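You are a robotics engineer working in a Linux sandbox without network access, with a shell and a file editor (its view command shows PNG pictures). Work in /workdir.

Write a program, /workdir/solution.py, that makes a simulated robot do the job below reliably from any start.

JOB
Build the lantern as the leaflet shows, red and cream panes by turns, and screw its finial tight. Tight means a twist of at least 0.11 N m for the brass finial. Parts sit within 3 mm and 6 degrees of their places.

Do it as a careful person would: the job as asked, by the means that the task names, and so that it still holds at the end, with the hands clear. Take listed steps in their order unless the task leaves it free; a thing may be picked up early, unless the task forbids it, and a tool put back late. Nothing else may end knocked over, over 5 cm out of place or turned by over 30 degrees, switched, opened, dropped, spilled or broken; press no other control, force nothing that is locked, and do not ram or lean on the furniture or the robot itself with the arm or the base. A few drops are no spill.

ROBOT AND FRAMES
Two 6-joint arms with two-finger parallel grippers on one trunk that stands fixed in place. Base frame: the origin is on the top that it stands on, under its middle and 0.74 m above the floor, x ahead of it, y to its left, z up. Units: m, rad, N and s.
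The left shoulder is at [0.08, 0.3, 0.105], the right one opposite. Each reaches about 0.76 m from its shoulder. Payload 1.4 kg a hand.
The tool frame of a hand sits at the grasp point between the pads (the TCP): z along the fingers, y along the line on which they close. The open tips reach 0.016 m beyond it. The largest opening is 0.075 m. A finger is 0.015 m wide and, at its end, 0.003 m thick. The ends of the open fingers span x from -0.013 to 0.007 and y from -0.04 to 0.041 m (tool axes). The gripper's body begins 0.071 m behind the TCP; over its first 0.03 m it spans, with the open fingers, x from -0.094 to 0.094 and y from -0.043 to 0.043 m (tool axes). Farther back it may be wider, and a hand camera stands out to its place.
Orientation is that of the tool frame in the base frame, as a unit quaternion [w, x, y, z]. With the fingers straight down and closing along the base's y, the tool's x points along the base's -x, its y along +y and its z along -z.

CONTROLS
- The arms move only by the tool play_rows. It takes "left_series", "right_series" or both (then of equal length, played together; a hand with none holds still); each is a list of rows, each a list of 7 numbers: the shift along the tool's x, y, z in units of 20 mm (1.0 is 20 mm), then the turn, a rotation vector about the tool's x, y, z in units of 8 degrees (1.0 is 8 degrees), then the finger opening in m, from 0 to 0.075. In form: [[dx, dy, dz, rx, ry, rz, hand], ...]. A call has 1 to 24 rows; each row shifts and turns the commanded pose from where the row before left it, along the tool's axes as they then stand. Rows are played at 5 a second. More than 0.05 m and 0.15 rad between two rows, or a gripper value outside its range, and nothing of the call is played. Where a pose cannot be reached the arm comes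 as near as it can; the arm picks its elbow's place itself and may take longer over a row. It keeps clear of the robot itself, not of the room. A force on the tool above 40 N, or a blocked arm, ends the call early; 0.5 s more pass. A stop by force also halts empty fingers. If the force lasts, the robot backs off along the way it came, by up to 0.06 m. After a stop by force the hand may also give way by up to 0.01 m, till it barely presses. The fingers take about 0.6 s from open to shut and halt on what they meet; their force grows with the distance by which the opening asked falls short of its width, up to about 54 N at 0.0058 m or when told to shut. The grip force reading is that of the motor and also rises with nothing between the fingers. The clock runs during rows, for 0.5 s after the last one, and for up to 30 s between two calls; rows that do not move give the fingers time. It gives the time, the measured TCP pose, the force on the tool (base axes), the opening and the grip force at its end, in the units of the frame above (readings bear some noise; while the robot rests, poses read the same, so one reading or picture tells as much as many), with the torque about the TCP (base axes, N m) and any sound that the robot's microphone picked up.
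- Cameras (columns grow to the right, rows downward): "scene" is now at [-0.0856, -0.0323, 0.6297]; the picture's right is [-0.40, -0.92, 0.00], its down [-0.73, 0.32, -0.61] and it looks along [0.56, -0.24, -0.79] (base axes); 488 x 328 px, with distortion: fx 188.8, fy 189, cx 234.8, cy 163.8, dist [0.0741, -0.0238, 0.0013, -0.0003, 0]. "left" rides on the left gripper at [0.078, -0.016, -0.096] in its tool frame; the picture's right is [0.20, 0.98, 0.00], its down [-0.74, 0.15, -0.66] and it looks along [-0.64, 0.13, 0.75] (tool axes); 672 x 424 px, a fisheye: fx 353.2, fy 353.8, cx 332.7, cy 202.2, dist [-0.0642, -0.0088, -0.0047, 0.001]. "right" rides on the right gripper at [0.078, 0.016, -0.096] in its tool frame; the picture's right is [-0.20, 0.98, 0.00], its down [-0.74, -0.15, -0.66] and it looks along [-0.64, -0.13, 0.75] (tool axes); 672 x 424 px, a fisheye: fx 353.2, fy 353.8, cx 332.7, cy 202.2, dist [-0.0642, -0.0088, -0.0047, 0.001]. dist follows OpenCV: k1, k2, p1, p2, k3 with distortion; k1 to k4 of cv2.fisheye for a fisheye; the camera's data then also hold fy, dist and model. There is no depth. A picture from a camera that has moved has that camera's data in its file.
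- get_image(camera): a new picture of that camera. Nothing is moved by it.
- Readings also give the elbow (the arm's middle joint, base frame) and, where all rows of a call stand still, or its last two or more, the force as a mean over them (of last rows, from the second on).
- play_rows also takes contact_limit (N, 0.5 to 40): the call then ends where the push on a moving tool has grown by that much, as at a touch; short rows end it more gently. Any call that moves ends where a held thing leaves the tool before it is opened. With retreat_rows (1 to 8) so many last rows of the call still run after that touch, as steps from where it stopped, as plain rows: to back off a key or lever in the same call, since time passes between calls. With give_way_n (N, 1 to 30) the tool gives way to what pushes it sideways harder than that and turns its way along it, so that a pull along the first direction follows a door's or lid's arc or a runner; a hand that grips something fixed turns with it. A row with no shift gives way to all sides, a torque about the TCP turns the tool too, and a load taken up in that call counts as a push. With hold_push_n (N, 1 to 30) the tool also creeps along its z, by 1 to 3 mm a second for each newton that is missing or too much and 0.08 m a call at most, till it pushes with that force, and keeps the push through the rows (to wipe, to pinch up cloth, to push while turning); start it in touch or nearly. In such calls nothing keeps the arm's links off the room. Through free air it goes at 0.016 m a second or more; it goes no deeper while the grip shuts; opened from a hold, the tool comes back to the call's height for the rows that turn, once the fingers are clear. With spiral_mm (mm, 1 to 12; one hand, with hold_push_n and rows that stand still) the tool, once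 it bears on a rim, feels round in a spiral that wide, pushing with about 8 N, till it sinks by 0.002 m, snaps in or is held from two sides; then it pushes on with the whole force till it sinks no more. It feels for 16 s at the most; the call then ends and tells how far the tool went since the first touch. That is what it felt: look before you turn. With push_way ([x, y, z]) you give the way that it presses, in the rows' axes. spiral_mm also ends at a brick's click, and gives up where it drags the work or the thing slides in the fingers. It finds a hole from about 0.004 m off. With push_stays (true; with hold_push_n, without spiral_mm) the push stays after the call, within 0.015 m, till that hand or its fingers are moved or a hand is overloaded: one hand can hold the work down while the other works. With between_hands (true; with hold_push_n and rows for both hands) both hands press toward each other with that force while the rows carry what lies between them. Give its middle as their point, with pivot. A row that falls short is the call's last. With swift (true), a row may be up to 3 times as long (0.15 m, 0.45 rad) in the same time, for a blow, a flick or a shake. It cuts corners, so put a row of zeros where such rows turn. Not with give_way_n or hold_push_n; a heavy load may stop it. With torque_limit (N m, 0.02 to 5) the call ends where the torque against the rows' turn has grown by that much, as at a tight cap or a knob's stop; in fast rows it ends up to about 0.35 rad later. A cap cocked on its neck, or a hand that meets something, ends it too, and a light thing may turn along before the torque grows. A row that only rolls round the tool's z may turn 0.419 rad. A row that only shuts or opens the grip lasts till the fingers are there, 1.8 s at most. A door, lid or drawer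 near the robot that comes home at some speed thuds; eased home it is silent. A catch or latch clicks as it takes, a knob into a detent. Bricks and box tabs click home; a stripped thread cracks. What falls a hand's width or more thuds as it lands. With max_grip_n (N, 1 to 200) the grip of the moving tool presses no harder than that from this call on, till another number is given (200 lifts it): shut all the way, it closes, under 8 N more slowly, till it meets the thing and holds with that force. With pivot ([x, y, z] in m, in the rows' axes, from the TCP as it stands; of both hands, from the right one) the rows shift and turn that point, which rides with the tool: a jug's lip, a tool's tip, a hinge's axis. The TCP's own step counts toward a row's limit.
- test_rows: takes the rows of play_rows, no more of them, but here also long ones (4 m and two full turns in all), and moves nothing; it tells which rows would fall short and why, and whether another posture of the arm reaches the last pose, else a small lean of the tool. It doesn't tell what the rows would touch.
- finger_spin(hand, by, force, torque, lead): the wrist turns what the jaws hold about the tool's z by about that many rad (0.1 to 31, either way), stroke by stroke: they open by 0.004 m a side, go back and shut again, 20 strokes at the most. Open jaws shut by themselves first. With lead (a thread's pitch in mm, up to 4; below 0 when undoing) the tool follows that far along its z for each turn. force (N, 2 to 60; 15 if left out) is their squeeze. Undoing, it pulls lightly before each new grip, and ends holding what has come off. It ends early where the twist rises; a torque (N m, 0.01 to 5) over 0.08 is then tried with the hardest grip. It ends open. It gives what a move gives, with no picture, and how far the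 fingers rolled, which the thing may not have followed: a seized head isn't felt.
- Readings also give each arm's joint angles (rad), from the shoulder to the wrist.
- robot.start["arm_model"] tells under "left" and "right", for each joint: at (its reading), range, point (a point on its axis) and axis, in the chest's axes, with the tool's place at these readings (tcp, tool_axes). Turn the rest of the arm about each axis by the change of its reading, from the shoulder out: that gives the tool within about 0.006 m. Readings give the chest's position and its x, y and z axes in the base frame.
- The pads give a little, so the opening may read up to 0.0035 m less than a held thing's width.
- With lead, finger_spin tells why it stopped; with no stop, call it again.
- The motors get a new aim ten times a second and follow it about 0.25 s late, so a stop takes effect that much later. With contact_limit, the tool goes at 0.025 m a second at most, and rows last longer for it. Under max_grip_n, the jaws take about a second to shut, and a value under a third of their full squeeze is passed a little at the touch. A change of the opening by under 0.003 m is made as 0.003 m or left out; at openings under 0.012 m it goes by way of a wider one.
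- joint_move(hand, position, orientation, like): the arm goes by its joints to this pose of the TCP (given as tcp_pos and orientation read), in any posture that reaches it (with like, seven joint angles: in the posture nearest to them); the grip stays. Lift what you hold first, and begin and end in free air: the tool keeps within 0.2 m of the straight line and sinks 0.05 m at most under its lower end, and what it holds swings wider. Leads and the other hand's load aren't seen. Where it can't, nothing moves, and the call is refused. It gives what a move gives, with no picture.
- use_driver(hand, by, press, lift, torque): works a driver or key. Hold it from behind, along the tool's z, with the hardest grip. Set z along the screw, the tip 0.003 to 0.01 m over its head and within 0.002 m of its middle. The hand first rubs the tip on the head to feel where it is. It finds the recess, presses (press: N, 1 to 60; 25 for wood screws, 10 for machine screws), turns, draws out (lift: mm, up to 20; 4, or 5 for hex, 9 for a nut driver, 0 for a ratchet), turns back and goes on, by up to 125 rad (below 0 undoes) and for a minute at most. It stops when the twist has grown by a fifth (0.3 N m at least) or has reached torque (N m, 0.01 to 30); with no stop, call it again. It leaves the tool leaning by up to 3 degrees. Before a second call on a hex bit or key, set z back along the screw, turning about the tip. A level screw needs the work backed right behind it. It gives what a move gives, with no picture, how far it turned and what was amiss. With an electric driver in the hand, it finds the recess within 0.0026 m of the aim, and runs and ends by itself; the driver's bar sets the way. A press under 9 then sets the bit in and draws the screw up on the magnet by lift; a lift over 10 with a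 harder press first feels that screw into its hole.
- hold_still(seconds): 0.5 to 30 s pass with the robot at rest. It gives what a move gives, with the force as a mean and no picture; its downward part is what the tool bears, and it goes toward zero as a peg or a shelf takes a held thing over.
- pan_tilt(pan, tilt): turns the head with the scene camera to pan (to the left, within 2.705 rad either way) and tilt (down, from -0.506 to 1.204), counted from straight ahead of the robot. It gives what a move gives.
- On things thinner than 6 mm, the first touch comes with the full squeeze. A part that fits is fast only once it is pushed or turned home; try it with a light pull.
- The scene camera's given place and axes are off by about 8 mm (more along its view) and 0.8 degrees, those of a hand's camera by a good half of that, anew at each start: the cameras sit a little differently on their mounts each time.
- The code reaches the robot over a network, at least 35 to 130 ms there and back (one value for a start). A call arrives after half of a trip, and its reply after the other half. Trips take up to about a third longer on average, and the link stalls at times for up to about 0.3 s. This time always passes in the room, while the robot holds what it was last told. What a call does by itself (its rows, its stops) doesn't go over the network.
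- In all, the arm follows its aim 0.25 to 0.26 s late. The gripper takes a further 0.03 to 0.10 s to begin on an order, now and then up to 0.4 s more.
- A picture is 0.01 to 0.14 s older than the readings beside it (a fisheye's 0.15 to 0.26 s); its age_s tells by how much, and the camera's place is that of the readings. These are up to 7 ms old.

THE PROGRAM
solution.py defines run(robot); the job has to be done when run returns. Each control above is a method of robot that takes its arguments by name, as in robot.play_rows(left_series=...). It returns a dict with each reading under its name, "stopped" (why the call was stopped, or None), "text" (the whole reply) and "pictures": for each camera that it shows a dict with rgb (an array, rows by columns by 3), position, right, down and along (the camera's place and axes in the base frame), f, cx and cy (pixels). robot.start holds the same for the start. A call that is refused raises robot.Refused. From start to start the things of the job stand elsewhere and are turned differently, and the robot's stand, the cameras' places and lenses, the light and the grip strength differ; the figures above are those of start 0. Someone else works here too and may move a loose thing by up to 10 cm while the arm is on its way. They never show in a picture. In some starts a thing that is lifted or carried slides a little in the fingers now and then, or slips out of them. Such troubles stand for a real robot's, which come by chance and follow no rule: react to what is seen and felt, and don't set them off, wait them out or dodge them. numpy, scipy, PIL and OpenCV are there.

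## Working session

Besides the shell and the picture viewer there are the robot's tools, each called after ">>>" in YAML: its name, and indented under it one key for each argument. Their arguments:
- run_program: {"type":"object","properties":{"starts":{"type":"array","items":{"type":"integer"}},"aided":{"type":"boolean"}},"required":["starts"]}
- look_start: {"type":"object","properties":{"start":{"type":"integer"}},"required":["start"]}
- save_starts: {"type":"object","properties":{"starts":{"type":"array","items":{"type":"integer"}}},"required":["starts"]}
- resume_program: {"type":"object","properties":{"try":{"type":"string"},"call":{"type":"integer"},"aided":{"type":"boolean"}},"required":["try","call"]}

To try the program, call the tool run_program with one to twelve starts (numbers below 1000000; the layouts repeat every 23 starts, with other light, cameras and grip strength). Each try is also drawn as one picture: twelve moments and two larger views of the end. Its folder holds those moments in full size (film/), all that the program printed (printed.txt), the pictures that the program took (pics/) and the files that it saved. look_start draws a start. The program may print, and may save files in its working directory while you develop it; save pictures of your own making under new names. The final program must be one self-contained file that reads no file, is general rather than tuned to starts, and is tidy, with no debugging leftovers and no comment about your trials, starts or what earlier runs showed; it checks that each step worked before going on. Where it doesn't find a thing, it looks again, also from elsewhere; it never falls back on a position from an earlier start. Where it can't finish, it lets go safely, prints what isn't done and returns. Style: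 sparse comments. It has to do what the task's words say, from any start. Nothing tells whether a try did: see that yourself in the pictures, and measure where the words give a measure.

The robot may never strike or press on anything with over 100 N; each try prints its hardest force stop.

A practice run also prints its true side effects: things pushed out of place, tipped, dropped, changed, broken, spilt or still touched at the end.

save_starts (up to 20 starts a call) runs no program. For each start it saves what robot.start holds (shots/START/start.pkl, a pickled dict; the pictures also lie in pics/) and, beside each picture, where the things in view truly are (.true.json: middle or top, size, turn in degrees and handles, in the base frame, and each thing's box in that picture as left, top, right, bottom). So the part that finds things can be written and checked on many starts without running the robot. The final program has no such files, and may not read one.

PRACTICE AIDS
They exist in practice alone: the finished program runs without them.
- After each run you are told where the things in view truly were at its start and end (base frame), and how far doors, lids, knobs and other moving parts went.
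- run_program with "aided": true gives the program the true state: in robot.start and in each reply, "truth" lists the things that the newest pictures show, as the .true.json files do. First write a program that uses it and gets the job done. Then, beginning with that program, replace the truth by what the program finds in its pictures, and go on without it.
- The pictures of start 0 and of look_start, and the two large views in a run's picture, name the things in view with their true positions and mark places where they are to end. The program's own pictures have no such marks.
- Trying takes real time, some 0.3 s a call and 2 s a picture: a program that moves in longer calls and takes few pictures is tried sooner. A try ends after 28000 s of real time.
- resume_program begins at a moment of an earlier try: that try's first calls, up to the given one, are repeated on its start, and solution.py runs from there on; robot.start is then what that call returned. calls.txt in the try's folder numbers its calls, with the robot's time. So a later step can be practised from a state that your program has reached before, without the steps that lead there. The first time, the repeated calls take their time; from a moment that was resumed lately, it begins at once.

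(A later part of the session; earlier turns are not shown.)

```bash
cd /workdir && cat src/e_find.py src/f_plan.py
```

```text
# ---------------------------------------------------------------- finding the parts

def spot_base(pic):
    """Finds the base by the wood inside its ring, in a picture whose pose may be degrees off."""
    eye, best = pic.pose[:3, 3], None
    _, _, stats, centres = cv2.connectedComponentsWithStats(
        ((pic.tint("wood") > 0.9) & (pic.blind == 0)).astype(np.uint8), connectivity=4)
    for centre, (_, _, w, h, area) in zip(centres[1:], stats[1:]):
        p = pic.on_level(centre, RING_TOP)
        size = max(w, h) / pic.f[0] * length(p - eye)
        if not 0.027 < size < 0.052 or area < 0.65 * w * h or min(w, h) < 12:
            continue
        poses = [flat(0, 0, yaw) @ pose(-Z * RING_TOP) for yaw in np.arange(0, 60, 3) * DEG]
        poses = [shifted(t, eye + (p - eye) * k) for k in np.arange(0.85, 1.16, 0.025) for t in poses]
        scores = np.concatenate([sweep(pic, BASE, poses[k::20], 3.0) for k in range(20)])
        k = int(scores.argmax())
        guess = poses[k % 13 * 20 + k // 13]
        f = fit(pic, BASE, guess, [0.012] * 3 + [0.06] * 3, (8, 6, 5, 4, 3, 3, 2, 2, 1.5))
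        if f.seen > 150 and f.match > 0.6 and (best is None or f.match > best.match):
            best = f
    return best


def same_turn(t, like, period=60 * DEG):
    """The pose of a symmetric part, numbered the way that is nearest to another."""
    d = heading((inv(like) @ t)[:3, 0])
    return t @ flat(0, 0, wrap(d, period) - d)


def camera_on_hand(side, pics):
    """The camera's pose in the tool's axes, as the fingers in pictures of the open hand show it."""
    views = []
    for pic in pics:
        view = copy.copy(pic)
        view.pose, view.blind = CAMERA[side], np.zeros_like(pic.blind)
        views.append(view)
    model = make_fingers(pics[0].width)
    steps = np.arange(-15, 15.1, 1.5) * MM
    poses = [pose(CAMERA[side][:3, :3] @ (a, b, c)) for a in steps for b in steps for c in (-0.01, 0, 0.01)]
    start = poses[int(sum(sweep(v, model, poses, 3.0, around=np.eye(4)) for v in views).argmax())]
    f = fit(views, model, np.eye(4), [0.006] * 3 + [0.012] * 3, (8, 6, 5, 4, 3, 2, 2), start=start)
    return [inv(f.pose) @ CAMERA[side]] if f.match > 0.4 else []


class TableMap:
    """What pictures say about the materials at each place over the table."""
    STEP, LOW, SIZE = 0.003, np.array([-0.08, -0.8]), (260, 370)

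    def __init__(self, pics):
        self.pics, self.levels = pics, {}
        self.grid = np.stack(np.meshgrid(*map(np.arange, self.SIZE), indexing="ij"), -1) * self.STEP + self.LOW

    def level(self, tint, z):
        if (tint, z) not in self.levels:
            points = np.dstack([self.grid, np.full(self.SIZE, z)]).astype(np.float32)
            total, weight = np.zeros(self.SIZE), np.full(self.SIZE, 0.5)
            for pic in self.pics:
                uv = pic.project(points)
                w = pic.usable(uv) / (((points - pic.pose[:3, 3]) ** 2).sum(-1) + 0.02)
                total += w * pic.sample(uv, pic.tint(tint))
                weight += w
            self.levels[tint, z] = (total / weight).astype(np.float32)
        return self.levels[tint, z]

    def mean(self, image, offsets):
        """At each place, the image's mean over points that lie so far from it."""
        cells = np.rint(np.asarray(offsets)[:, :2] / self.STEP).astype(int)
        reach = np.abs(cells).max()
        kernel = np.zeros((2 * reach + 1,) * 2, np.float32)
        np.add.at(kernel, tuple((cells + reach).T), 1 / len(cells))
        return cv2.filter2D(image, -1, kernel, borderType=cv2.BORDER_CONSTANT)

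    def spot(self, tint, z, inner, outer):
        image = self.level(tint, z)
        return self.mean(image, hoops(0, inner)) - self.mean(image, hoops(outer, outer + 0.012))

    def peaks(self, score, count, spacing, taken=(), least=0.1):
        score = np.where(np.linalg.norm(self.grid - shoulder("right")[:2], axis=-1) < 0.6, score, -1)
        for place, radius in taken:
            score[np.linalg.norm(self.grid - place[:2], axis=-1) < radius] = -1
        for _ in range(count):
            cell = np.unravel_index(score.argmax(), score.shape)
            if score[cell] < least:
                return
            yield self.grid[cell], cell
            score[np.linalg.norm(self.grid - self.grid[cell], axis=-1) < spacing] = -1

    def pattern(self, layers, count):
        """The best flat poses for (image, points, weight) layers that are the same after a half turn."""
        yaws = np.arange(-90, 90, 3) * DEG
        scores = np.array([sum(w * self.mean(image, points @ rot(Z * yaw)[:2, :2].T) for image, points, w in layers)
                           for yaw in yaws])
        return [flat(*p, yaws[scores[(slice(None),) + cell].argmax()])
                for p, cell in self.peaks(scores.max(0), count, 0.02)]


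def hoops(inner, outer):
    return np.array([r * bearing(a)[:2] for r in np.linspace(inner, outer, 5)
                     for a in np.linspace(0, 2 * np.pi, 1 + int(r / 0.0006), endpoint=False)])


def clearest(pics, model, t, others, count):
    merit = [len(outline(p, model, t, others)) / (0.15 + length(p.pose[:3, 3] - t[:3, 3])) for p in pics]
    return [pics[k] for k in np.argsort(merit)[::-1][:count] if merit[k] > 0]


def confirm(pics, model, guesses, spread, others=(), least=40, views=3, reach=2):
    """Fits a model in the clearest pictures, each from the best of some guesses; the best fit comes first."""
    found, steps = [], np.arange(-reach, reach + 1) * 0.0027
    shifts = np.array([pose((x, y, 0)) for x in steps for y in steps])
    for pic in clearest(pics, model, guesses[0], others, views):
        scores = [sweep(pic, model, shifts @ t, 2.5, others) for t in guesses]
        k, n = np.unravel_index(np.argmax(scores), np.shape(scores))
        f = fit(pic, model, shifts[n] @ guesses[k], spread, (5, 4, 3, 3, 2, 2, 1.5), others)
        if f.seen >= least:
            found.append((pic, f))
    return sorted(found, key=lambda s: -s[1].match * min(1.0, s[1].seen / (2.0 * least)))


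def best_of(candidates, enough, least, views=2):
    """The first candidate that surely fits, or else the one that fits best."""
    best, most = None, least
    for found in candidates:
        merit = np.mean([f.match for _, f in found[:views]] + [least] * (len(found) < views))
        if found and merit > most:
            best, most = found[0][1].pose, merit
        if most > enough:
            break
    return best


ON_TABLE = np.r_[8 * MM, 8 * MM, 2 * MM, 0.5 * DEG, 0.5 * DEG, 5 * DEG]
ON_ITS_SIDE = np.r_[2 * MM, 8 * MM, 8 * MM, 12 * DEG, 1.5 * DEG, 1 * DEG]


def find_hexagon(table, model, others, taken):
    score = table.spot("wood", 0.02, 0.072, 0.105)
    return best_of((confirm(table.pics, model, [flat(*p, yaw * DEG) for yaw in range(0, 60, 4)], ON_TABLE, others, 100)
                    for p, _ in table.peaks(score, 6, 0.015, taken, 0.3)), 0.72, 0.55)


def find_candle(table, others, taken):
    score = table.spot("white", CANDLE_TOP, 0.017, 0.026) + table.spot("brass", 0.054, 0.004, 0.01)
    return best_of((confirm(table.pics, CANDLE, [flat(*p)], ON_TABLE, others, 35, reach=3)
                    for p, _ in table.peaks(score, 8, 0.02, taken)), 0.75, 0.55)


def lying(place, yaw, radius, middle):
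    """The pose of a round part on its side; its x points down."""
    return flat(*place[:2], yaw, radius) @ pose(r=rot(Y * 90 * DEG)) @ pose(-Z * middle)


def find_finial(table, others, taken):
    def poses(p):
        yield [lying(p, yaw * DEG, FINIAL_R, 0.014) for yaw in range(0, 360, 15)], ON_ITS_SIDE
        yield [flat(*p)], ON_TABLE

    score = table.spot("brass", 0.013, 0.009, 0.027)
    return best_of((confirm(table.pics, FINIAL, guesses, spread, others, 22, reach=5)
                    for p, _ in table.peaks(score, 10, 0.025, taken) for guesses, spread in poses(p)), 0.8, 0.62)


def find_post_rack(table):
    wood = sum(table.level("wood", z) for z in (0.06, 0.09, 0.12)) / 3
    layers = [(wood, np.vstack([t[:2, 3] + hoops(inner, outer) for t in POST_PLACES]), weight)
              for inner, outer, weight in ((0, 0.004, 1), (0.014, 0.022, -1))]
    return best_of((confirm(table.pics, POST_RACK, [t], ON_TABLE, (), 100) for t in table.pattern(layers, 4)), 0.6, 0.4)


def find_pane_rack(table):
    def bars(dx, ys):
        return np.array([t[:2, 3] + (x, y) for t in PANE_PLACES for x in dx for y in ys])

    across = np.linspace(-0.024, 0.024, 17)
    wood, top = sum(table.level("wood", z) for z in (0.06, 0.09, 0.12)) / 3, table.level("wood", 0.132)
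    layers = [(wood, bars([0], [-0.024, 0.024]), 1), (top, bars([0], across), 1),
              (top, bars([-0.02, 0.02], across), -1), (wood, bars([0], [-0.038, 0.038]), -1)]
    guesses = [t @ pose(X * dx) for t in table.pattern(layers, 1) for dx in (0, -0.045, 0.045)]
    return best_of((confirm(table.pics, PANE_RACK, [t], ON_TABLE, (), 100, 5) for t in guesses), 1.0, 0.3, 5)


def redness(pics, t, others):
    """How much of a pane's silk looks red."""
    shares = []
    for pic in pics:
        eye = apply(inv(t), pic.pose[:3, 3])
        points = apply(t, [[np.sign(eye[0]) * PANE[0] / 2, y, z] for y in (-0.012, 0, 0.012)
                           for z in np.linspace(0.03, 0.12, 10)])
        uv = pic.project(points)
        ok = pic.usable(uv) & ~hidden(points, pic.pose[:3, 3], others, 0.004)
        if abs(eye[0]) > 0.2 * length(eye - 0.1 * Z):
            shares += list(pic.sample(uv, pic.tint("red"))[ok])
    return float(np.mean(shares)) if len(shares) > 5 else np.nan


# ---------------------------------------------------------------- keeping clear

@functools.lru_cache(64)
def hand_balls(opening):
    """Balls (x, y, z, radius) that outline the hand, in the tool's axes."""
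    rows = []
    for s in (-1, 1):
        c = finger_corners(opening, s)
        for i in range(len(c)):
            count = 2 + int((FINGER_BACK - FINGER[i, 1]) / 0.014)
            rows += [strung(c[i, 0], c[i, 2], count), strung(c[i, 1], c[i, 3], count)]
            if i:
                rows += [strung(c[i - 1, k], c[i, k], n)[1:-1] for k, n in enumerate((3, 3, 6, 3))]
    rows += [strung((-0.084, y, -0.074), (0.002, y, -0.074), 5, 0.012) for y in np.linspace(-0.04, 0.04, 5)]
    rows += [strung((-0.01, 0, -0.1), (0.07, 0.016, -0.1), 5, 0.007), [[0.083, 0.016, -0.1, 0.019]],
             strung((-0.044, 0, -0.11), (-0.044, 0, -0.17), 3, 0.038)]
    return np.vstack(rows)


def beside(balls, a, b):
    """The least distance of balls from a line between two points."""
    t = np.clip((balls[:, :3] - a) @ (b - a) / length(b - a) ** 2, 0, 1)
    return float((np.linalg.norm(balls[:, :3] - a - np.outer(t, b - a), axis=1) - balls[:, 3]).min())


class Room:
    """Convex solids on the table, and what the hand carries."""

    def __init__(self, arm, solids, load=None, opening=None):
        solids = [np.array([[0, 0, 1.0, 0]])] + list(solids)
        self.arm, self.stand, self.planes = arm, arm.stand(), np.vstack(solids).astype(np.float32)
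        self.firsts = np.cumsum([0] + [len(s) for s in solids[:-1]])
        self.balls = hand_balls(round(arm.opening if opening is None else opening, 3)) * [1, SIGN[arm.side], 1, 1]
        if load is not None:
            self.balls = np.vstack([self.balls, load])

    def gaps(self, balls, table=True):
        d = self.planes[:, :3] @ balls[:, :3].T.astype(np.float32) - self.planes[:, 3:]
        return np.maximum.reduceat(d, self.firsts)[0 if table else 1:].min(0) - balls[:, 3]

    def clearance(self, q):
        t, p, _ = chain(self.arm.side, self.arm.links(q))
        hand = moved_balls(self.balls, self.stand @ t)
        p = apply(self.stand, p)
        limbs = [strung(p[1], p[2], 8, 0.034)[2:], strung(p[2], p[3], 8, 0.036), strung(p[3], p[4], 3, 0.04)]
        own = min(beside(hand, p[1], p[2]), beside(hand, p[0] * [1, 1, 0], p[0] + 0.02 * Z)) - 0.046
        return min(float(self.gaps(np.vstack([hand] + limbs)).min()), own)

    def route(self, start, goal, margin=0.018):
        """Motor angles that lead from start to goal, or None."""
        ends = [(q, min(self.clearance(q), margin) - 0.002) for q in (start, goal)]

        def free(a, b):
            t, span = 0.0, apart(a, b)
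            while t < 1:
                q = a + (b - a) * t
                spare = self.clearance(q) - min([margin] + [c + 0.12 * apart(q, e) for e, c in ends])
                if spare < 0:
                    return False
                t += max(spare, 0.008) / (span + 1e-9)
            return True

        if free(start, goal):
            return [goal]
        rng = np.random.default_rng(0)
        trees = [[(start, None)], [(goal, None)]]
        for n in range(1200):
            q = self.sample(rng, start, goal, n)
            if q is None:
                continue
            joined = []
            for tree in trees:
                near = sorted(tree, key=lambda node: apart(node[0], q))[:3]
                parent = next((node for node in near if free(node[0], q)), None)
                if parent is not None:
                    tree.append((q, parent))
                    joined.append(tree[-1])
            if len(joined) == 2:
                return shortened(lineage(joined[0])[::-1] + lineage(joined[1])[1:], free)[1:]
        return None

    def sample(self, rng, start, goal, n):
        t = self.arm.tool_at(start + (goal - start) * np.clip(rng.uniform(-0.4, 1.4), 0, 1))
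        wide = min(1.0, 0.3 + n / 100)
        p = t[:3, 3] + wide * np.r_[rng.normal(0, 0.07, 2), rng.uniform(-0.02, 0.2)]
        t = pose(p, rot(bearing(bearing_from(self.arm.side, p) - 90 * DEG) * rng.uniform(-5, 45) * DEG * wide)
                 @ rot(Z * rng.normal(0, 0.6 * wide)) @ t[:3, :3])
        q, room = self.arm.motors(t)
        return q if room > 0.02 and self.clearance(q) > 0.004 else None


def apart(a, b):
    """At most how far any point of the hand moves between two sets of motor angles."""
    return length((a - b) * [0.5, 0.5, 0.5, 0.4, 0.35, 0.15])


def lineage(node):
    return [node[0]] + (lineage(node[1]) if node[1] is not None else [])


def shortened(path, free):
    for _ in range(2):
        path = [q for a, b in zip(path, path[1:]) for q in (a, (a + b) / 2)] + path[-1:]
        out, i = [path[0]], 0
        while i < len(path) - 1:
            i = next((k for k in range(len(path) - 1, i + 1, -1) if free(path[i], path[k])), i + 1)
            out.append(path[i])
        path = out
    return path


def views_of(arm, point, distances):
    """Tool poses from which the camera sees a point in the open part of its picture."""
    around = bearing_from(arm.side, point)
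    ray = arm.mount()[:3, :3] @ unit([0, -0.22, 1])
    for yaw, tilt, out, distance in itertools.product(range(-100, 101, 20), (-20, -5, 10, 25), (0, 10, 20), distances):
        r = rot(bearing(around - 90 * DEG) * out * DEG) @ hand_axes(around + yaw * DEG, tilt * DEG)
        yield pose(point - r @ (arm.mount()[:3, 3] + ray * distance), r)
```

```bash
cd /workdir && cat src/g_work.py src/h_hand.py
```

```text
# ---------------------------------------------------------------- the workplace

class Part:
    """A loose part with its pose, or one that sits on a host."""

    def __init__(self, name, model, t=None):
        self.name, self.model = name, model
        self.leave(t)

    def leave(self, t, host=None):
        self.place, self.host = t, host

    @property
    def pose(self):
        return placed(self.place, self.host)

    def solids(self):
        return [moved_solid(s, self.pose) for s in self.model.solids]


class Lost(Trouble):
    """A part is not where it was."""

    def __init__(self, part):
        super().__init__(f"the {part.name} is not where it was")
        self.part = part


def placed(t, host):
    return t if host is None else host.pose @ t


def level(t):
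    return flat(t[0, 3], t[1, 3], heading(t[:3, 0]))


def found(t, name):
    if t is None:
        raise Trouble(f"the {name} is not to be seen")
    return t


def reaching(side, radius, around, z, yaw=0, tilt=0, out=0):
    """A tool pose by its radius and bearing from the shoulder; angles in degrees."""
    p = shoulder(side) * [1, 1, 0] + bearing(around * DEG) * radius + z * Z
    return pose(p, rot(bearing((around - 90) * DEG) * out * DEG) @ hand_axes((around + yaw) * DEG, tilt * DEG))


SURVEY = ([(0.15, a, 0.195, 0, 14) for a in (-50, -15, 20, 55)]
          + [(0.25, a, 0.205, -80, 0, 15) for a in (55, 20, -15)] + [(0.25, a, 0.205, 80, 0, 15) for a in (-15, -50, -85)]
          + [(0.36, a, 0.205, 80, 0, 20) for a in (-50, -20, 15)])
ROUGH = np.r_[[6 * MM] * 3, [1.2 * DEG] * 3]
WIDE = (8, 6, 5, 4, 3, 2, 2, 1.5)


class Workplace:
    """Knows where everything is, and moves a hand among it."""

    def __init__(self, robot):
        self.arm, self.other = Arm(robot, "right"), Arm(robot, "left")
        self.base, self.roof = Part("base", BASE), Part("roof", ROOF)
        self.candle, self.finial = Part("candle", CANDLE), Part("finial", FINIAL)
        self.parts, self.posts, self.panes, self.fixed = [], [], [], []
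        self.held = self.in_hand = None
        self.offsets = itertools.cycle((0, 12, -12, 6, -6))

    def solids(self, *without):
        return self.fixed + self.other.bulk() + [s for p in self.parts if p not in without
                                                 and self.held not in (p, p.host or p) for s in p.solids()]

    def built(self):
        return [p for p in self.parts if self.base in (p, p.host)]

    def lantern(self):
        """A model of the base with what is built on it."""
        m = Model().include(BASE, np.eye(4))
        for part in self.parts:
            if part.host is self.base and part.name in ("post", "roof"):
                m.include(part.model, part.place)
            elif part.host is self.base:
                m.solids += [moved_solid(s, part.place) for s in part.model.solids]
        return m

    def covers(self, pic, *without):
        """The solids that may hide something in a picture."""
        carried = self.held is not None and self.held not in without
        return self.solids(*without) + ([moved_solid(s, pic.tool @ self.in_hand) for s in self.held.model.solids]
                                        if carried else [])

    def room(self, *without, opening=None):
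        load = None if self.held is None else moved_balls(self.held.model.balls, self.in_hand)
        return Room(self.arm, self.solids(*without), load, opening)

    def travel(self, tool):
        goal, spare = self.arm.motors(tool)
        room = self.room()
        path = spare > -0.005 and (room.route(self.arm.q, goal, 0.018 + self.arm.doubt) or room.route(self.arm.q, goal, 0.009))
        if not path:
            raise Trouble("no free way for the hand")
        if not self.arm.follow([q for q in path for _ in range(2)][:-1]):
            raise Trouble("the hand was stopped on its way")

    def open_to(self, opening):
        """Sets the empty fingers, once nothing stands in their way."""
        rooms = [self.room(opening=o) for o in np.linspace(self.arm.opening, opening, 4)]
        for _ in range(5):
            if min(room.clearance(self.arm.q) for room in rooms) < min(0.005, rooms[0].clearance(self.arm.q)) - MM:
                self.arm.slide(eased(self.arm, shifted(self.arm.tool, Z * 0.015)), rest=0)
        self.arm.opening = opening

    def viewpoints(self, point, count, distances, without):
        """Free tool poses that show a point from different sides."""
        room, others, options, chosen = self.room(), self.solids(*without), [], []
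        for t in views_of(self.arm, point, distances):
            q, spare = self.arm.motors(t)
            eye = (t @ self.arm.mount())[:3, 3]
            if spare > 0.03 and room.clearance(q) > 0.02 and not hidden(point[None], eye, others, 0.004)[0]:
                options.append((t, q, unit(eye - point)))
        while options and len(chosen) < count:
            best = max(options, key=lambda o: min([length(o[2] - c[2]) for c in chosen] + [9])
                       - 0.1 * apart(o[1], self.arm.q))
            chosen.append(best)
            options = [o for o in options if length(o[2] - best[2]) > 0.15]
        return [t for t, _, _ in sorted(chosen, key=lambda c: c[1][5])]

    def pictures_of(self, point, count, distances=(0.16, 0.2), without=()):
        pics = []
        for t in self.viewpoints(point, count, distances, without):
            self.travel(t)
            pics.append(self.arm.picture())
        return pics

    def rise(self):
        """Takes both hands up from where they start, and the left one aside."""
        for arm in (self.other, self.arm):
            p = arm.tool[:3, 3]
            around = bearing_from(arm.side, p) / DEG
            arm.slide(reaching(arm.side, radius_from(arm.side, p) - 0.02, around, 0.165, 0, 8), rest=0)
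            aside = 40 if arm.side == "left" else around
            arm.follow([arm.motors(reaching(arm.side, 0.24, aside, 0.225, 0, 19))[0]], rest=0)

    def look_round(self):
        """Pictures of the whole table from above, each time from other places."""
        pics, offset = [], next(self.offsets)
        for radius, around, *rest in SURVEY:
            tool = reaching("right", radius, around + offset, *rest)
            q = self.arm.motors(tool)[0]
            if not self.fixed:
                self.arm.follow([q])
            elif self.room().clearance(q) > 0.012:
                self.travel(tool)
            else:
                continue
            pics.append(self.arm.picture(18 if self.arm.doubt else 6))
            if self.held is not None:
                blind_out(pics[-1], moved_balls(self.held.model.balls, pics[-1].tool @ self.in_hand))
        return pics

    def sightings(self, pics, part, others=()):
        fits = [(p, fit(p, part.model, part.pose, ROUGH, WIDE, others)) for p in pics]
        return [(p, f) for p, f in fits if f.seen > 120 and f.match > 0.6]

    def survey(self):
        """Finds all parts, and learns the arm's errors from how base and roof look from different sides."""
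        arm, pics = self.arm, self.look_round()
        fingers = camera_on_hand("right", pics[:6])
        if fingers:
            arm.errors[MOUNT] = gap(CAMERA["right"], fingers[0])

        def adjust(*sightings):
            found(sightings[0] or None, "base")
            places = calibrate(arm, [seen for seen in sightings if seen], fingers)
            for part, t in zip((self.base, self.roof), places):
                part.leave(t)
            for p in pics:
                arm.place(p)

        for pic in pics:
            arm.place(pic, 8)
        base, loose = self.base, [self.roof, self.candle, self.finial]
        adjust([(p, f) for p in pics for f in [spot_base(p)] if f])
        adjust(self.sightings(pics, base))
        table = TableMap(pics)
        self.list_racks(table, [base])
        for part in loose:
            part.leave(found(self.seek(part, table), part.name))
            self.parts.append(part)
        pics += self.pictures_of(apply(base.pose, 0.025 * Z), 5, (0.19,), [base])
        if fit(pics[-1], BASE, base.pose, ROUGH, WIDE, self.solids(base)).match < 0.45:
            raise Lost(base)
        for _ in range(2):
            adjust(*(self.sightings(pics, p, self.solids(p)) for p in (base, self.roof)))
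        self.list_racks(TableMap(pics), [base] + loose)

    def list_racks(self, table, loose):
        posts, panes = level(found(find_post_rack(table), "post rack")), level(found(find_pane_rack(table), "pane rack"))
        self.posts = sorted((Part("post", POST, posts @ t) for t in POST_PLACES), key=lambda p: p.pose[:2, 3] @ (0.3, 1))
        self.panes = sorted((Part("pane", RED, panes @ t) for t in PANE_PLACES), key=lambda p: p.pose[0, 3])
        self.parts = loose + self.posts + self.panes
        self.fixed = [moved_solid(POST_RACK.solids[-1], posts), moved_solid(PANE_RACK.solids[-1], panes),
                      box_solid((0, -1, -0.1), (0.3, 1, 0.5), pose(X * (self.panes[-1].pose[0, 3] + 0.062), rot(Y * 15 * DEG))),
                      box_solid((0.12, posts[1, 3] + 0.1, 0), (1, 1, 0.07)),
                      box_solid((-0.075, -0.045, 0), (0.015, 0.045, 0.7))]
        reds = np.array([redness(table.pics, p.pose, self.solids(p)) for p in self.panes])
        if np.isnan(reds).any() or np.sort(reds)[3] - np.sort(reds)[2] < 0.15:
            raise Trouble("red and cream panes can't be told apart")
        for k in np.argsort(reds)[:3]:
            self.panes[k].model = CREAM

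    def seek(self, part, table):
        """Searches the table for a part."""
        near = [p for p in (self.base, self.roof) if p is not part and p is not self.held and p in self.parts]
        if part is self.base:
            taken = [(p.pose[:3, 3], 0.14) for p in near if p.host is None]
            t = find_hexagon(table, self.lantern(), self.solids(*self.built()), taken)
            return t if t is None else same_turn(t, part.pose)
        others = self.solids(part)
        if part is self.roof:
            return find_hexagon(table, ROOF, others, [(self.base.pose[:3, 3], 0.14)])
        if part is self.candle:
            return find_candle(table, others, [])
        if part is self.finial:
            return find_finial(table, others, [(self.base.pose[:3, 3], 0.09)])
        return None

    def locate(self, part, table, places):
        """Looks for a part at the (pose, host) places where it may well be, and then all over the table."""
        model, own = (self.lantern(), self.built()) if part is self.base else (part.model, [part])
        for t, host in places:
            seen = best_of([confirm(table.pics, model, [placed(t, host)], ROUGH / 3, self.solids(*own), 20)], 1.0, 0.5)
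            if seen is not None:
                return part.leave(seen if host is None else t, host)
        part.leave(found(self.seek(part, table), part.name))


# ---------------------------------------------------------------- picking and placing

def spin(a):
    return flat(0, 0, a * DEG)


def hold(height, tilt, back=0.0, yaw=0.0):
    """A tool pose in a part's axes; angles in degrees."""
    return spin(yaw) @ pose((-back, 0, height), hand_axes(0, tilt * DEG))


class Grasp:
    """How a sort of part is gripped and seated.

    holds are (cost, tool pose) choices, makeshifts those that only serve to put the part down another way,
    spins the turns that leave it the same, depth how far it goes into its seat, and play how far off it
    may land there, across the fingers and along them.
    """

    def __init__(self, holds, spins, width, opening, force, depth, play, spread, weight=0.0, makeshifts=()):
        self.holds, self.makeshifts, self.spins = holds, makeshifts, [spin(a) for a in spins]
        self.width, self.opening, self.force = width, opening, force
        self.depth, self.play, self.spread, self.weight = depth, np.array(play), spread, weight


ROUND = range(0, 360, 15)
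GRASPS = {
    "base": Grasp([(abs(t - 4) / 20, hold(0.0378, t)) for t in (-4, 4, 12)], ROUND,
                  0.0462, 0.062, 40, 0.012, (0, 0), ON_TABLE, 5.0),
    "candle": Grasp([(abs(t - 8) / 20, hold(0.04, t)) for t in (-8, 0, 8, 16, 24)], ROUND,
                    0.038, 0.06, 20, 0.009, (1.2 * MM, 1.2 * MM), ON_TABLE),
    "post": Grasp([(abs(t - 10) / 20, hold(0.133, t)) for t in (2, 6, 10, 14, 18, 22, 26)], ROUND,
                  0.0126, 0.032, 45, 0.012, (1.6 * MM, 1.6 * MM), np.r_[3 * MM, 3 * MM, MM, DEG, DEG, DEG]),
    "pane": Grasp([(abs(t - 10) / 20 + 30 * (0.122 - h), hold(h, t, 0.004, 90))
                   for t in (0, 5, 10, 15, 20, 25) for h in (0.122, 0.116)], (0, 180),
                  0.005, 0.032, 50, 0.013, (0.6 * MM, 1.1 * MM), np.r_[3 * MM, 3 * MM, MM, 0.3 * DEG, 2 * DEG, 1.5 * DEG],
                  makeshifts=[(10 * (0.11 - h), hold(h, t, 0.004, 90)) for t in (10, 20) for h in (0.106, 0.096, 0.086)]),
    "roof": Grasp([(abs(t - 20) / 20, hold(0.056, t, 0, yaw)) for t in (14, 20, 26, 32) for yaw in (0, 15, 30, 45)],
                  range(0, 360, 60), 0.0296, 0.05, 50, 0.012, (1.5 * MM, 1.5 * MM), ON_TABLE, 2.0),
    "finial": Grasp([(abs(t - 52) / 20, hold(0.017, t, 0.008)) for t in (34, 40, 46, 52, 58, 64)], ROUND,
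                    0.0248, 0.048, 30, 0.0035, (0.9 * MM, 0.9 * MM), ON_ITS_SIDE,
                    makeshifts=[(0, hold(0.014, 90, 0.008) @ spin(roll)) for roll in (0, 180)]),
}


def squeezed(in_hand, by_faces):
    """A part's pose in the tool's axes, once the pads have centred it."""
    x, _, z = in_hand[:3, :3].T
    t = turned(in_hand, swing(x, Y * np.sign(x[1])) if by_faces else swing(z, z * [1, 0, 1]), np.zeros(3))
    return shifted(t, -Y * t[1, 3])


def between_pads(in_hand, wobble):
    """The covariance of a held part's pose; it slides and turns mostly in the pads' plane."""
    root = spread_at(np.eye(4), [1.5 * MM, 0.6 * MM, 1.5 * MM, wobble, DEG, wobble], in_hand)
    return root @ root.T


class Search:
    """Where a seat may lie from where it was seen, given the taps that missed it."""
    STEP = 0.2 * MM

    def __init__(self, play):
        steps = np.arange(-30, 31) * self.STEP
        self.grid, self.play = np.stack(np.meshgrid(steps, steps, indexing="ij"), -1), play
        far = ((self.grid / [0.7 * MM, 1.2 * MM]) ** 2).sum(-1)
        self.odds = np.exp(-far / 2) + 0.05 * np.exp(-far / 12)

    def hits(self, at):
        return 0.85 * np.exp(-0.7 * (((self.grid - at) / self.play) ** 2).sum(-1) ** 2)

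    def missed(self, at):
        self.odds *= 1 - self.hits(at)

    def best(self):
        merit = cv2.filter2D(self.odds, -1, self.hits(0.0), borderType=cv2.BORDER_CONSTANT)
        return self.grid[np.unravel_index(merit.argmax(), merit.shape)]


def eased(arm, tool):
    """The tool pose, leaned as little as the joints need to get there."""
    axis = bearing(bearing_from(arm.side, tool[:3, 3]) - 90 * DEG)
    leaned = [turned(tool, axis * a * DEG, tool[:3, 3]) for a in (0, 2, -2, 4, -4, 6, -6, 8, 10, 12, 14, 16)]
    return next((t for t in leaned if arm.motors(t)[1] > 0.02), tool)


def way_out(arm, tool):
    return [eased(arm, shifted(tool, Z * h)) for h in (0.012, 0.024, 0.036)]


def strain(room, tools):
    """How near tool poses come to the arm's limits and to other things; infinite where they fail."""
    solved = [room.arm.motors(t) for t in tools]
    spare = min(s for _, s in solved)
    if spare < 0.005:
        return np.inf
    clear = min(room.clearance(q) for q, _ in solved)
    if clear < 0.0015:
        return np.inf
    q = solved[0][0]
    return (max(0.0, 0.05 / spare - 0.5) + max(0.0, 0.008 / clear - 0.7) + 0.1 * abs(q[5])
            + 2 * max(0.0, 62 * DEG - q[2]))


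def easiest(options, strain_of):
    """Of (cost, option) pairs, the least sum of cost and strain, and its option."""
    best = (np.inf, None)
    for cost, option in sorted(options, key=lambda o: o[0]):
        if cost >= best[0]:
            break
        best = min(best, (cost + strain_of(option), option), key=lambda b: b[0])
    return best


def effort(room, shut, tool, depth):
    """The strain of coming to a part with open fingers, and of lifting it out of its fit with shut ones."""
    near = strain(room, [tool, shifted(tool, Z * (depth + 0.005))])
    return near if np.isinf(near) else near + 0.5 * (strain(room, way_out(room.arm, tool)) + strain(shut, [tool]))
```

```bash
cd /workdir && cat src/i_build.py
```

```text
NEARBY = np.r_[2 * MM, 2 * MM, 1.2 * MM, 0.3 * DEG, 0.3 * DEG, 0.6 * DEG]
SWAY = np.r_[2 * MM, 2 * MM, MM, 0.4 * DEG, 0.4 * DEG, 1.5 * DEG]
SLID = np.r_[4 * MM, 0.3 * MM, 5 * MM, 0.1 * DEG, 6 * DEG, 0.1 * DEG]
ORIGIN = np.zeros(3)


class Hand(Workplace):
    """Takes parts and seats them."""

    def __init__(self, robot):
        super().__init__(robot)
        self.berths = {"post": [], "pane": []}

    def best_spin(self, part, t, g):
        """The least effort of holding a part at a pose, and the turn of it that gives this."""
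        grasp = GRASPS[part.name]
        room, shut = (Room(self.arm, self.solids(part), None, o) for o in (grasp.opening, grasp.width))
        return easiest([(0, s) for s in grasp.spins], lambda s: effort(room, shut, t @ s @ g, grasp.depth))

    def hold_for(self, part, target, holds=None, start=None):
        """The least effort of bringing a part to a target, and the hold that gives it."""
        def both_ends(g):
            cost = self.best_spin(part, part.pose if start is None else start, g)[0]
            return cost if np.isinf(cost) else cost + self.best_spin(part, target, g)[0]

        return easiest(GRASPS[part.name].holds if holds is None else holds, both_ends)

    def best_hold(self, part, target, holds=None):
        g = self.hold_for(part, target, holds)[1]
        if g is None:
            raise Trouble(f"the hand can't get at the {part.name}")
        return self.best_spin(part, part.pose, g)[1] @ g

    def see(self, part):
        """Looks at a part once more, or at the lantern that it sits in."""
        pic = self.arm.picture()
        if part.host is self.base:
            return self.see_lantern(pic)
        f = fit(pic, part.model, part.pose, GRASPS[part.name].spread, WIDE, self.covers(pic, part))
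        if f.match < 0.4:
            raise Lost(part)
        part.leave(f.pose)

    def see_lantern(self, pic):
        f = fit(pic, self.lantern(), level(self.base.pose), NEARBY, WIDE, self.covers(pic, *self.built()))
        if f.seen > 40 and f.match < 0.45:
            raise Lost(self.base)
        if f.seen > 40:
            self.base.leave(f.pose)

    def see_roof(self, pic):
        f = fit(pic, ROOF, self.roof.pose, SWAY, WIDE, self.covers(pic, *self.built()))
        if f.seen < 40 or f.match < 0.45:
            raise Lost(self.roof)
        self.roof.leave(inv(self.base.pose) @ f.pose, self.base)

    def see_host(self, host, pic):
        if host is self.roof:
            self.see_roof(pic)
        elif host is self.base:
            self.see_lantern(pic)

    def see_held(self, pic, least=0.0):
        """Finds how the part lies in the fingers; a change under least doesn't count."""
        part, t = self.held, pic.tool @ self.in_hand
        others = self.solids() + [s for p in self.parts if p.host is part for s in p.solids()]
        f = fit(pic, part.model, t, between_pads(self.in_hand, 0.03 * DEG), WIDE, others)
        f = fit(pic, part.model, t, between_pads(self.in_hand, 0.2 * DEG), (1.5, 1.5), others, f.pose)
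        if f.seen > 20 and f.match < 0.6:
            slid = hunt(pic, part.model, t, pic.tool, SLID, others, 1000)
            f = slid if slid.match > f.match + 0.2 else f
        if f.seen > 20 and f.match > 0.4 and length(gap(t, f.pose)[:3]) > least:
            self.in_hand = inv(pic.tool) @ f.pose

    def check_grip(self):
        if self.held is not None and self.arm.width < 0.002:
            part, self.held, self.arm.load = self.held, None, 0.0
            raise Lost(part)

    def approach(self, part, g):
        """Brings the open fingers round a part."""
        arm = self.arm
        self.open_to(GRASPS[part.name].opening)
        self.travel(way_out(arm, part.pose @ g)[-1])
        self.see(part)
        arm.sync()
        way_in = way_out(arm, part.pose @ g)[1::-1] + [shifted(part.pose @ g, Z * 0.001)]
        if not arm.follow([arm.motors(t)[0] for t in way_in], pace=0.25, rest=0):
            raise Lost(part)
        arm.steer(ORIGIN, (part.pose @ g)[:3, 3], [MM, 1.2 * MM, 1.5 * MM])

    def take(self, part, g):
        arm, grasp = self.arm, GRASPS[part.name]
        self.approach(part, g)
        arm.play([], rest=2)
        self.see(part)
        if abs(arm.grip(0, max_grip_n=grasp.force, rest=6) - grasp.width) > 0.003:
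            arm.grip(grasp.opening)
            raise Lost(part)
        self.held, self.in_hand = part, squeezed(inv(arm.tool) @ part.pose, part.name == "pane")
        if part.name in self.berths and lean(part.pose) < 10 * DEG:
            self.berths[part.name].append(shifted(level(part.pose), Z * part.pose[2, 3]))
        arm.load = grasp.weight
        arm.slide(shifted(arm.tool, Z * (grasp.depth + 0.006)), step=0.004, pace=0.15)
        self.check_grip()
        if part.name != "pane":
            self.see_held(arm.picture())

    def let_go(self, t, host=None):
        arm, grasp = self.arm, GRASPS[self.held.name]
        arm.load = 0.0
        arm.relax()
        if self.held.name == "pane":
            # A pane that still rocks would fall against the side of its slot.
            arm.grip(0.011, rest=40)
        else:
            arm.grip(grasp.width + 0.004, rest=6)
        arm.grip(grasp.opening - 0.004, rest=2)
        self.held.leave(t, host)
        self.held = None
        self.lift_hand()

    def lift_hand(self):
        self.arm.follow([self.arm.motors(t)[0] for t in way_out(self.arm, self.arm.tool)], pace=0.3)

    def set_down(self, t):
        """Puts what the hand holds on the table, or in its rack."""
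        arm = self.arm
        if self.held.name in self.berths:
            return self.put(t, None)
        self.travel(shifted(t @ inv(self.in_hand), Z * 0.018))
        self.check_grip()
        arm.slide(shifted(t @ inv(self.in_hand), Z * 0.002), step=0.004, pace=0.15, rest=0)
        arm.lower(self.in_hand[:3, 3], t[2, 3] - 0.006)
        self.let_go(arm.tool @ self.in_hand)

    def put(self, seat, host):
        """Brings what the hand holds to its seat on a host, and taps until it sinks in."""
        arm, part, grasp = self.arm, self.held, GRASPS[self.held.name]
        turn = self.best_spin(part, placed(seat, host), inv(self.in_hand))[1]
        if turn is None:
            if host is not None:
                self.set_down(part.pose)
            raise Trouble(f"the {part.name} lies awry in the fingers")
        seat = seat @ turn

        def over(height, aside=ORIGIN):
            return shifted(placed(seat, host) @ inv(self.in_hand), Z * height + aside)

        def look():
            pic = arm.picture()
            if part is not self.roof:
                self.see_host(host, pic)
            self.see_held(pic, (4 if part.name == "pane" else 1.5) * MM)

        outside = 0.006 * Z
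        if part.name == "pane" and host is not None:
            outwards = unit(host.pose[:3, :3] @ seat[:3, 3] * [1, 1, 0])
            outside = outwards * (0.026 - 0.008 * outwards @ over(0)[:3, 1])
        self.travel(eased(arm, over(grasp.depth + 0.005, outside)))
        self.check_grip()
        look()
        arm.sync()
        search, across = Search(grasp.play), unit(over(0)[:3, 1] * [1, 1, 0])
        axes = np.array([across, np.cross(Z, across)])

        def rim():
            return placed(seat, host)[:3, 3] + Z * grasp.depth

        def foot():
            return apply(arm.tool, self.in_hand[:3, 3]) - rim()

        def aim(aside):
            goal = rim() + aside + 0.0035 * arm.arc(rim())
            return arm.steer(self.in_hand[:3, 3], goal, np.r_[grasp.play / 2, 1.6 * MM])

        for tap in range(24):
            aside = search.best() @ axes
            arm.slide(over(grasp.depth + 0.004, aside), pace=0.15, rest=0)
            if part is self.roof:
                arm.settle(over(grasp.depth + 0.0035, aside))
            if tap % 6 == 0:
                aim(aside)
                arm.play([], rest=2)
                look()
            self.check_grip()
            if not aim(aside):
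                search.missed(axes @ aside)
                arm.sync()
                continue
            here = foot()
            if arm.lower(self.in_hand[:3, 3], rim()[2] - min(0.005, 0.6 * grasp.depth)) and length(foot()[:2]) < 0.007:
                break
            search.missed(axes @ (here - arm.arc(rim()) * here[2]))
        else:
            raise Trouble(f"the {part.name} doesn't go in")
        self.check_grip()
        if part is not self.finial:
            arm.slide(over(-0.001, foot() * [1, 1, 0]), step=0.002, pace=0.08, rest=0)
            arm.lower(self.in_hand[:3, 3], rim()[2] - grasp.depth - 0.003)
        self.let_go(seat, host)
        self.see_host(host, arm.picture())

    def stations(self, part):
        """(cost, pose) choices of free places where a part may be put down to be taken anew."""
        now, room = part.pose[:3, 3], Room(self.arm, self.solids(part))
        if part.name in self.berths:
            return [(0, t) for t in self.berths[part.name]
                    if all(length(p.pose[:2, 3] - t[:2, 3]) > 0.012 for p in self.parts if p.name == part.name)]
        options = []
        for radius, around, yaw in itertools.product(np.arange(0.2, 0.38, 0.03), range(-80, 40, 8), (-80, 80)):
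            p = shoulder("right") + radius * bearing(around * DEG)
            t = lying(p, (around + yaw) * DEG, FINIAL_R, 0.014) if part is self.finial else flat(*p[:2])
            if room.gaps(moved_balls(part.model.balls, t), table=False).min() > 0.03:
                options.append((20 * length((p - now)[:2]), t))
        return options

    def fetch(self, part, target):
        """Takes a part so that it can be brought to a target; it may have to be put down another way first."""
        if np.isinf(self.hold_for(part, target)[0]):
            holds = GRASPS[part.name].makeshifts
            station = easiest(self.stations(part),
                              lambda t: self.hold_for(part, t, holds)[0] + self.hold_for(part, target, start=t)[0])[1]
            if station is None:
                raise Trouble(f"the hand can't get at the {part.name}")
            self.take(part, self.best_hold(part, station, holds))
            self.set_down(station)
        self.take(part, self.best_hold(part, target))


class Builder(Hand):
    def handy_place(self):
        """A free place for the base at which the hand reaches all its seats with ease."""
        now, options = level(self.base.pose), []
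        room = Room(self.arm, self.solids(self.base, self.candle))
        for radius, around in itertools.product(np.arange(0.23, 0.305, 0.01), np.arange(-40, 50, 2) * DEG):
            t = same_turn(flat(*(shoulder("right") + radius * bearing(around))[:2], around), now)
            clear = room.gaps(moved_balls(BASE.balls, t), table=False).min()
            options.append((abs(radius - 0.27) + 0.1 * length(gap(now, t)[:3]) + 3 * max(0.0, 0.03 - clear)
                            + max(0.0, 0.22 - length(gap(t, self.roof.pose)[:2])), t))
        return min(options, key=lambda o: o[0])[1]

    def draw_base_near(self):
        target = self.handy_place()
        d = gap(level(self.base.pose), target)
        if self.held is None and (length(d[:3]) > 0.015 or abs(d[5]) > 6 * DEG):
            self.take(self.base, self.best_hold(self.base, target))
        if self.held is self.base:
            self.set_down(target)
            self.base.leave(level(self.base.pose))
            self.see(self.base)

    def install(self, part, seat):
        if self.held not in (None, part):
            self.set_down(self.held.pose)
        if part is self.roof and self.held is None:
            g = self.best_hold(part, self.base.pose @ seat)
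            self.open_to(OPEN)
            self.travel(shifted(self.base.pose @ seat @ self.best_spin(part, self.base.pose @ seat, g)[1] @ g, Z * 0.016))
            self.see_lantern(self.arm.picture())
        if self.held is None:
            self.fetch(part, self.base.pose @ seat)
        self.put(seat, self.base)

    def fill(self, parts, seats):
        """Puts those of some like parts that are still loose into the seats that are still empty, far ones first."""
        for seat in sorted(seats, key=lambda t: -radius_from("right", (self.base.pose @ t)[:3, 3])):
            if not any(p.host is self.base and length(gap(p.place, seat)[:3]) < 0.01 for p in parts):
                self.install(min((p for p in parts if p.host is None), key=lambda p: p is not self.held), seat)

    def slants(self):
        """How far each pane leans in its slot, as seen from above the others."""
        angles, votes = np.arange(-5, 5.1, 0.25) * DEG, {pane: [] for pane in self.panes}
        self.open_to(GRASPS["pane"].opening)
        above = [way_out(self.arm, pane.pose @ self.best_hold(pane, pane.pose))[-1] for pane in self.panes]
        for tool in sorted(above, key=lambda t: self.arm.motors(t)[0][5]):
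            self.travel(tool)
            pic = self.arm.picture()
            self.see_lantern(pic)
            for pane in self.panes:
                poses = [pane.pose @ pose(r=rot(Y * a)) for a in angles]
                scores = sweep(pic, pane.model, poses, 1.5, self.solids(pane), tag=SILK)
                if scores.max() > 0.55 and length((tool - pane.pose)[:2, 3]) > 0.03:
                    votes[pane].append(angles[scores.argmax()])
        for pane in self.panes:
            if not votes[pane]:
                raise Lost(pane)
        return [np.median(votes[pane]) for pane in self.panes]

    def straighten_panes(self):
        for _ in range(8):
            leaning = [pane for pane, slant in zip(self.panes, self.slants()) if abs(slant) > 1.4 * DEG]
            if not leaning:
                return
            for pane in leaning:
                self.approach(pane, self.best_hold(pane, pane.pose))
                self.arm.grip(0, max_grip_n=10, rest=8)
                self.held = pane
                self.let_go(pane.place, self.base)

    def build_frame(self):
        self.fill([self.candle], [pose(Z * FLOOR)])
        if not any(p.host is self.base for p in self.posts) and self.held in (None, self.base):
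            self.draw_base_near()
        self.fill(self.posts, [socket_place(k) for k in range(6)])
        for model, first in ((RED, 0), (CREAM, 1)):
            self.fill([p for p in self.panes if p.model is model], [slot_place(k) for k in range(first, 6, 2)])
        if self.roof.host is None and self.held is None:
            self.straighten_panes()
        self.fill([self.roof], [pose(Z * ROOF_Z)])
```

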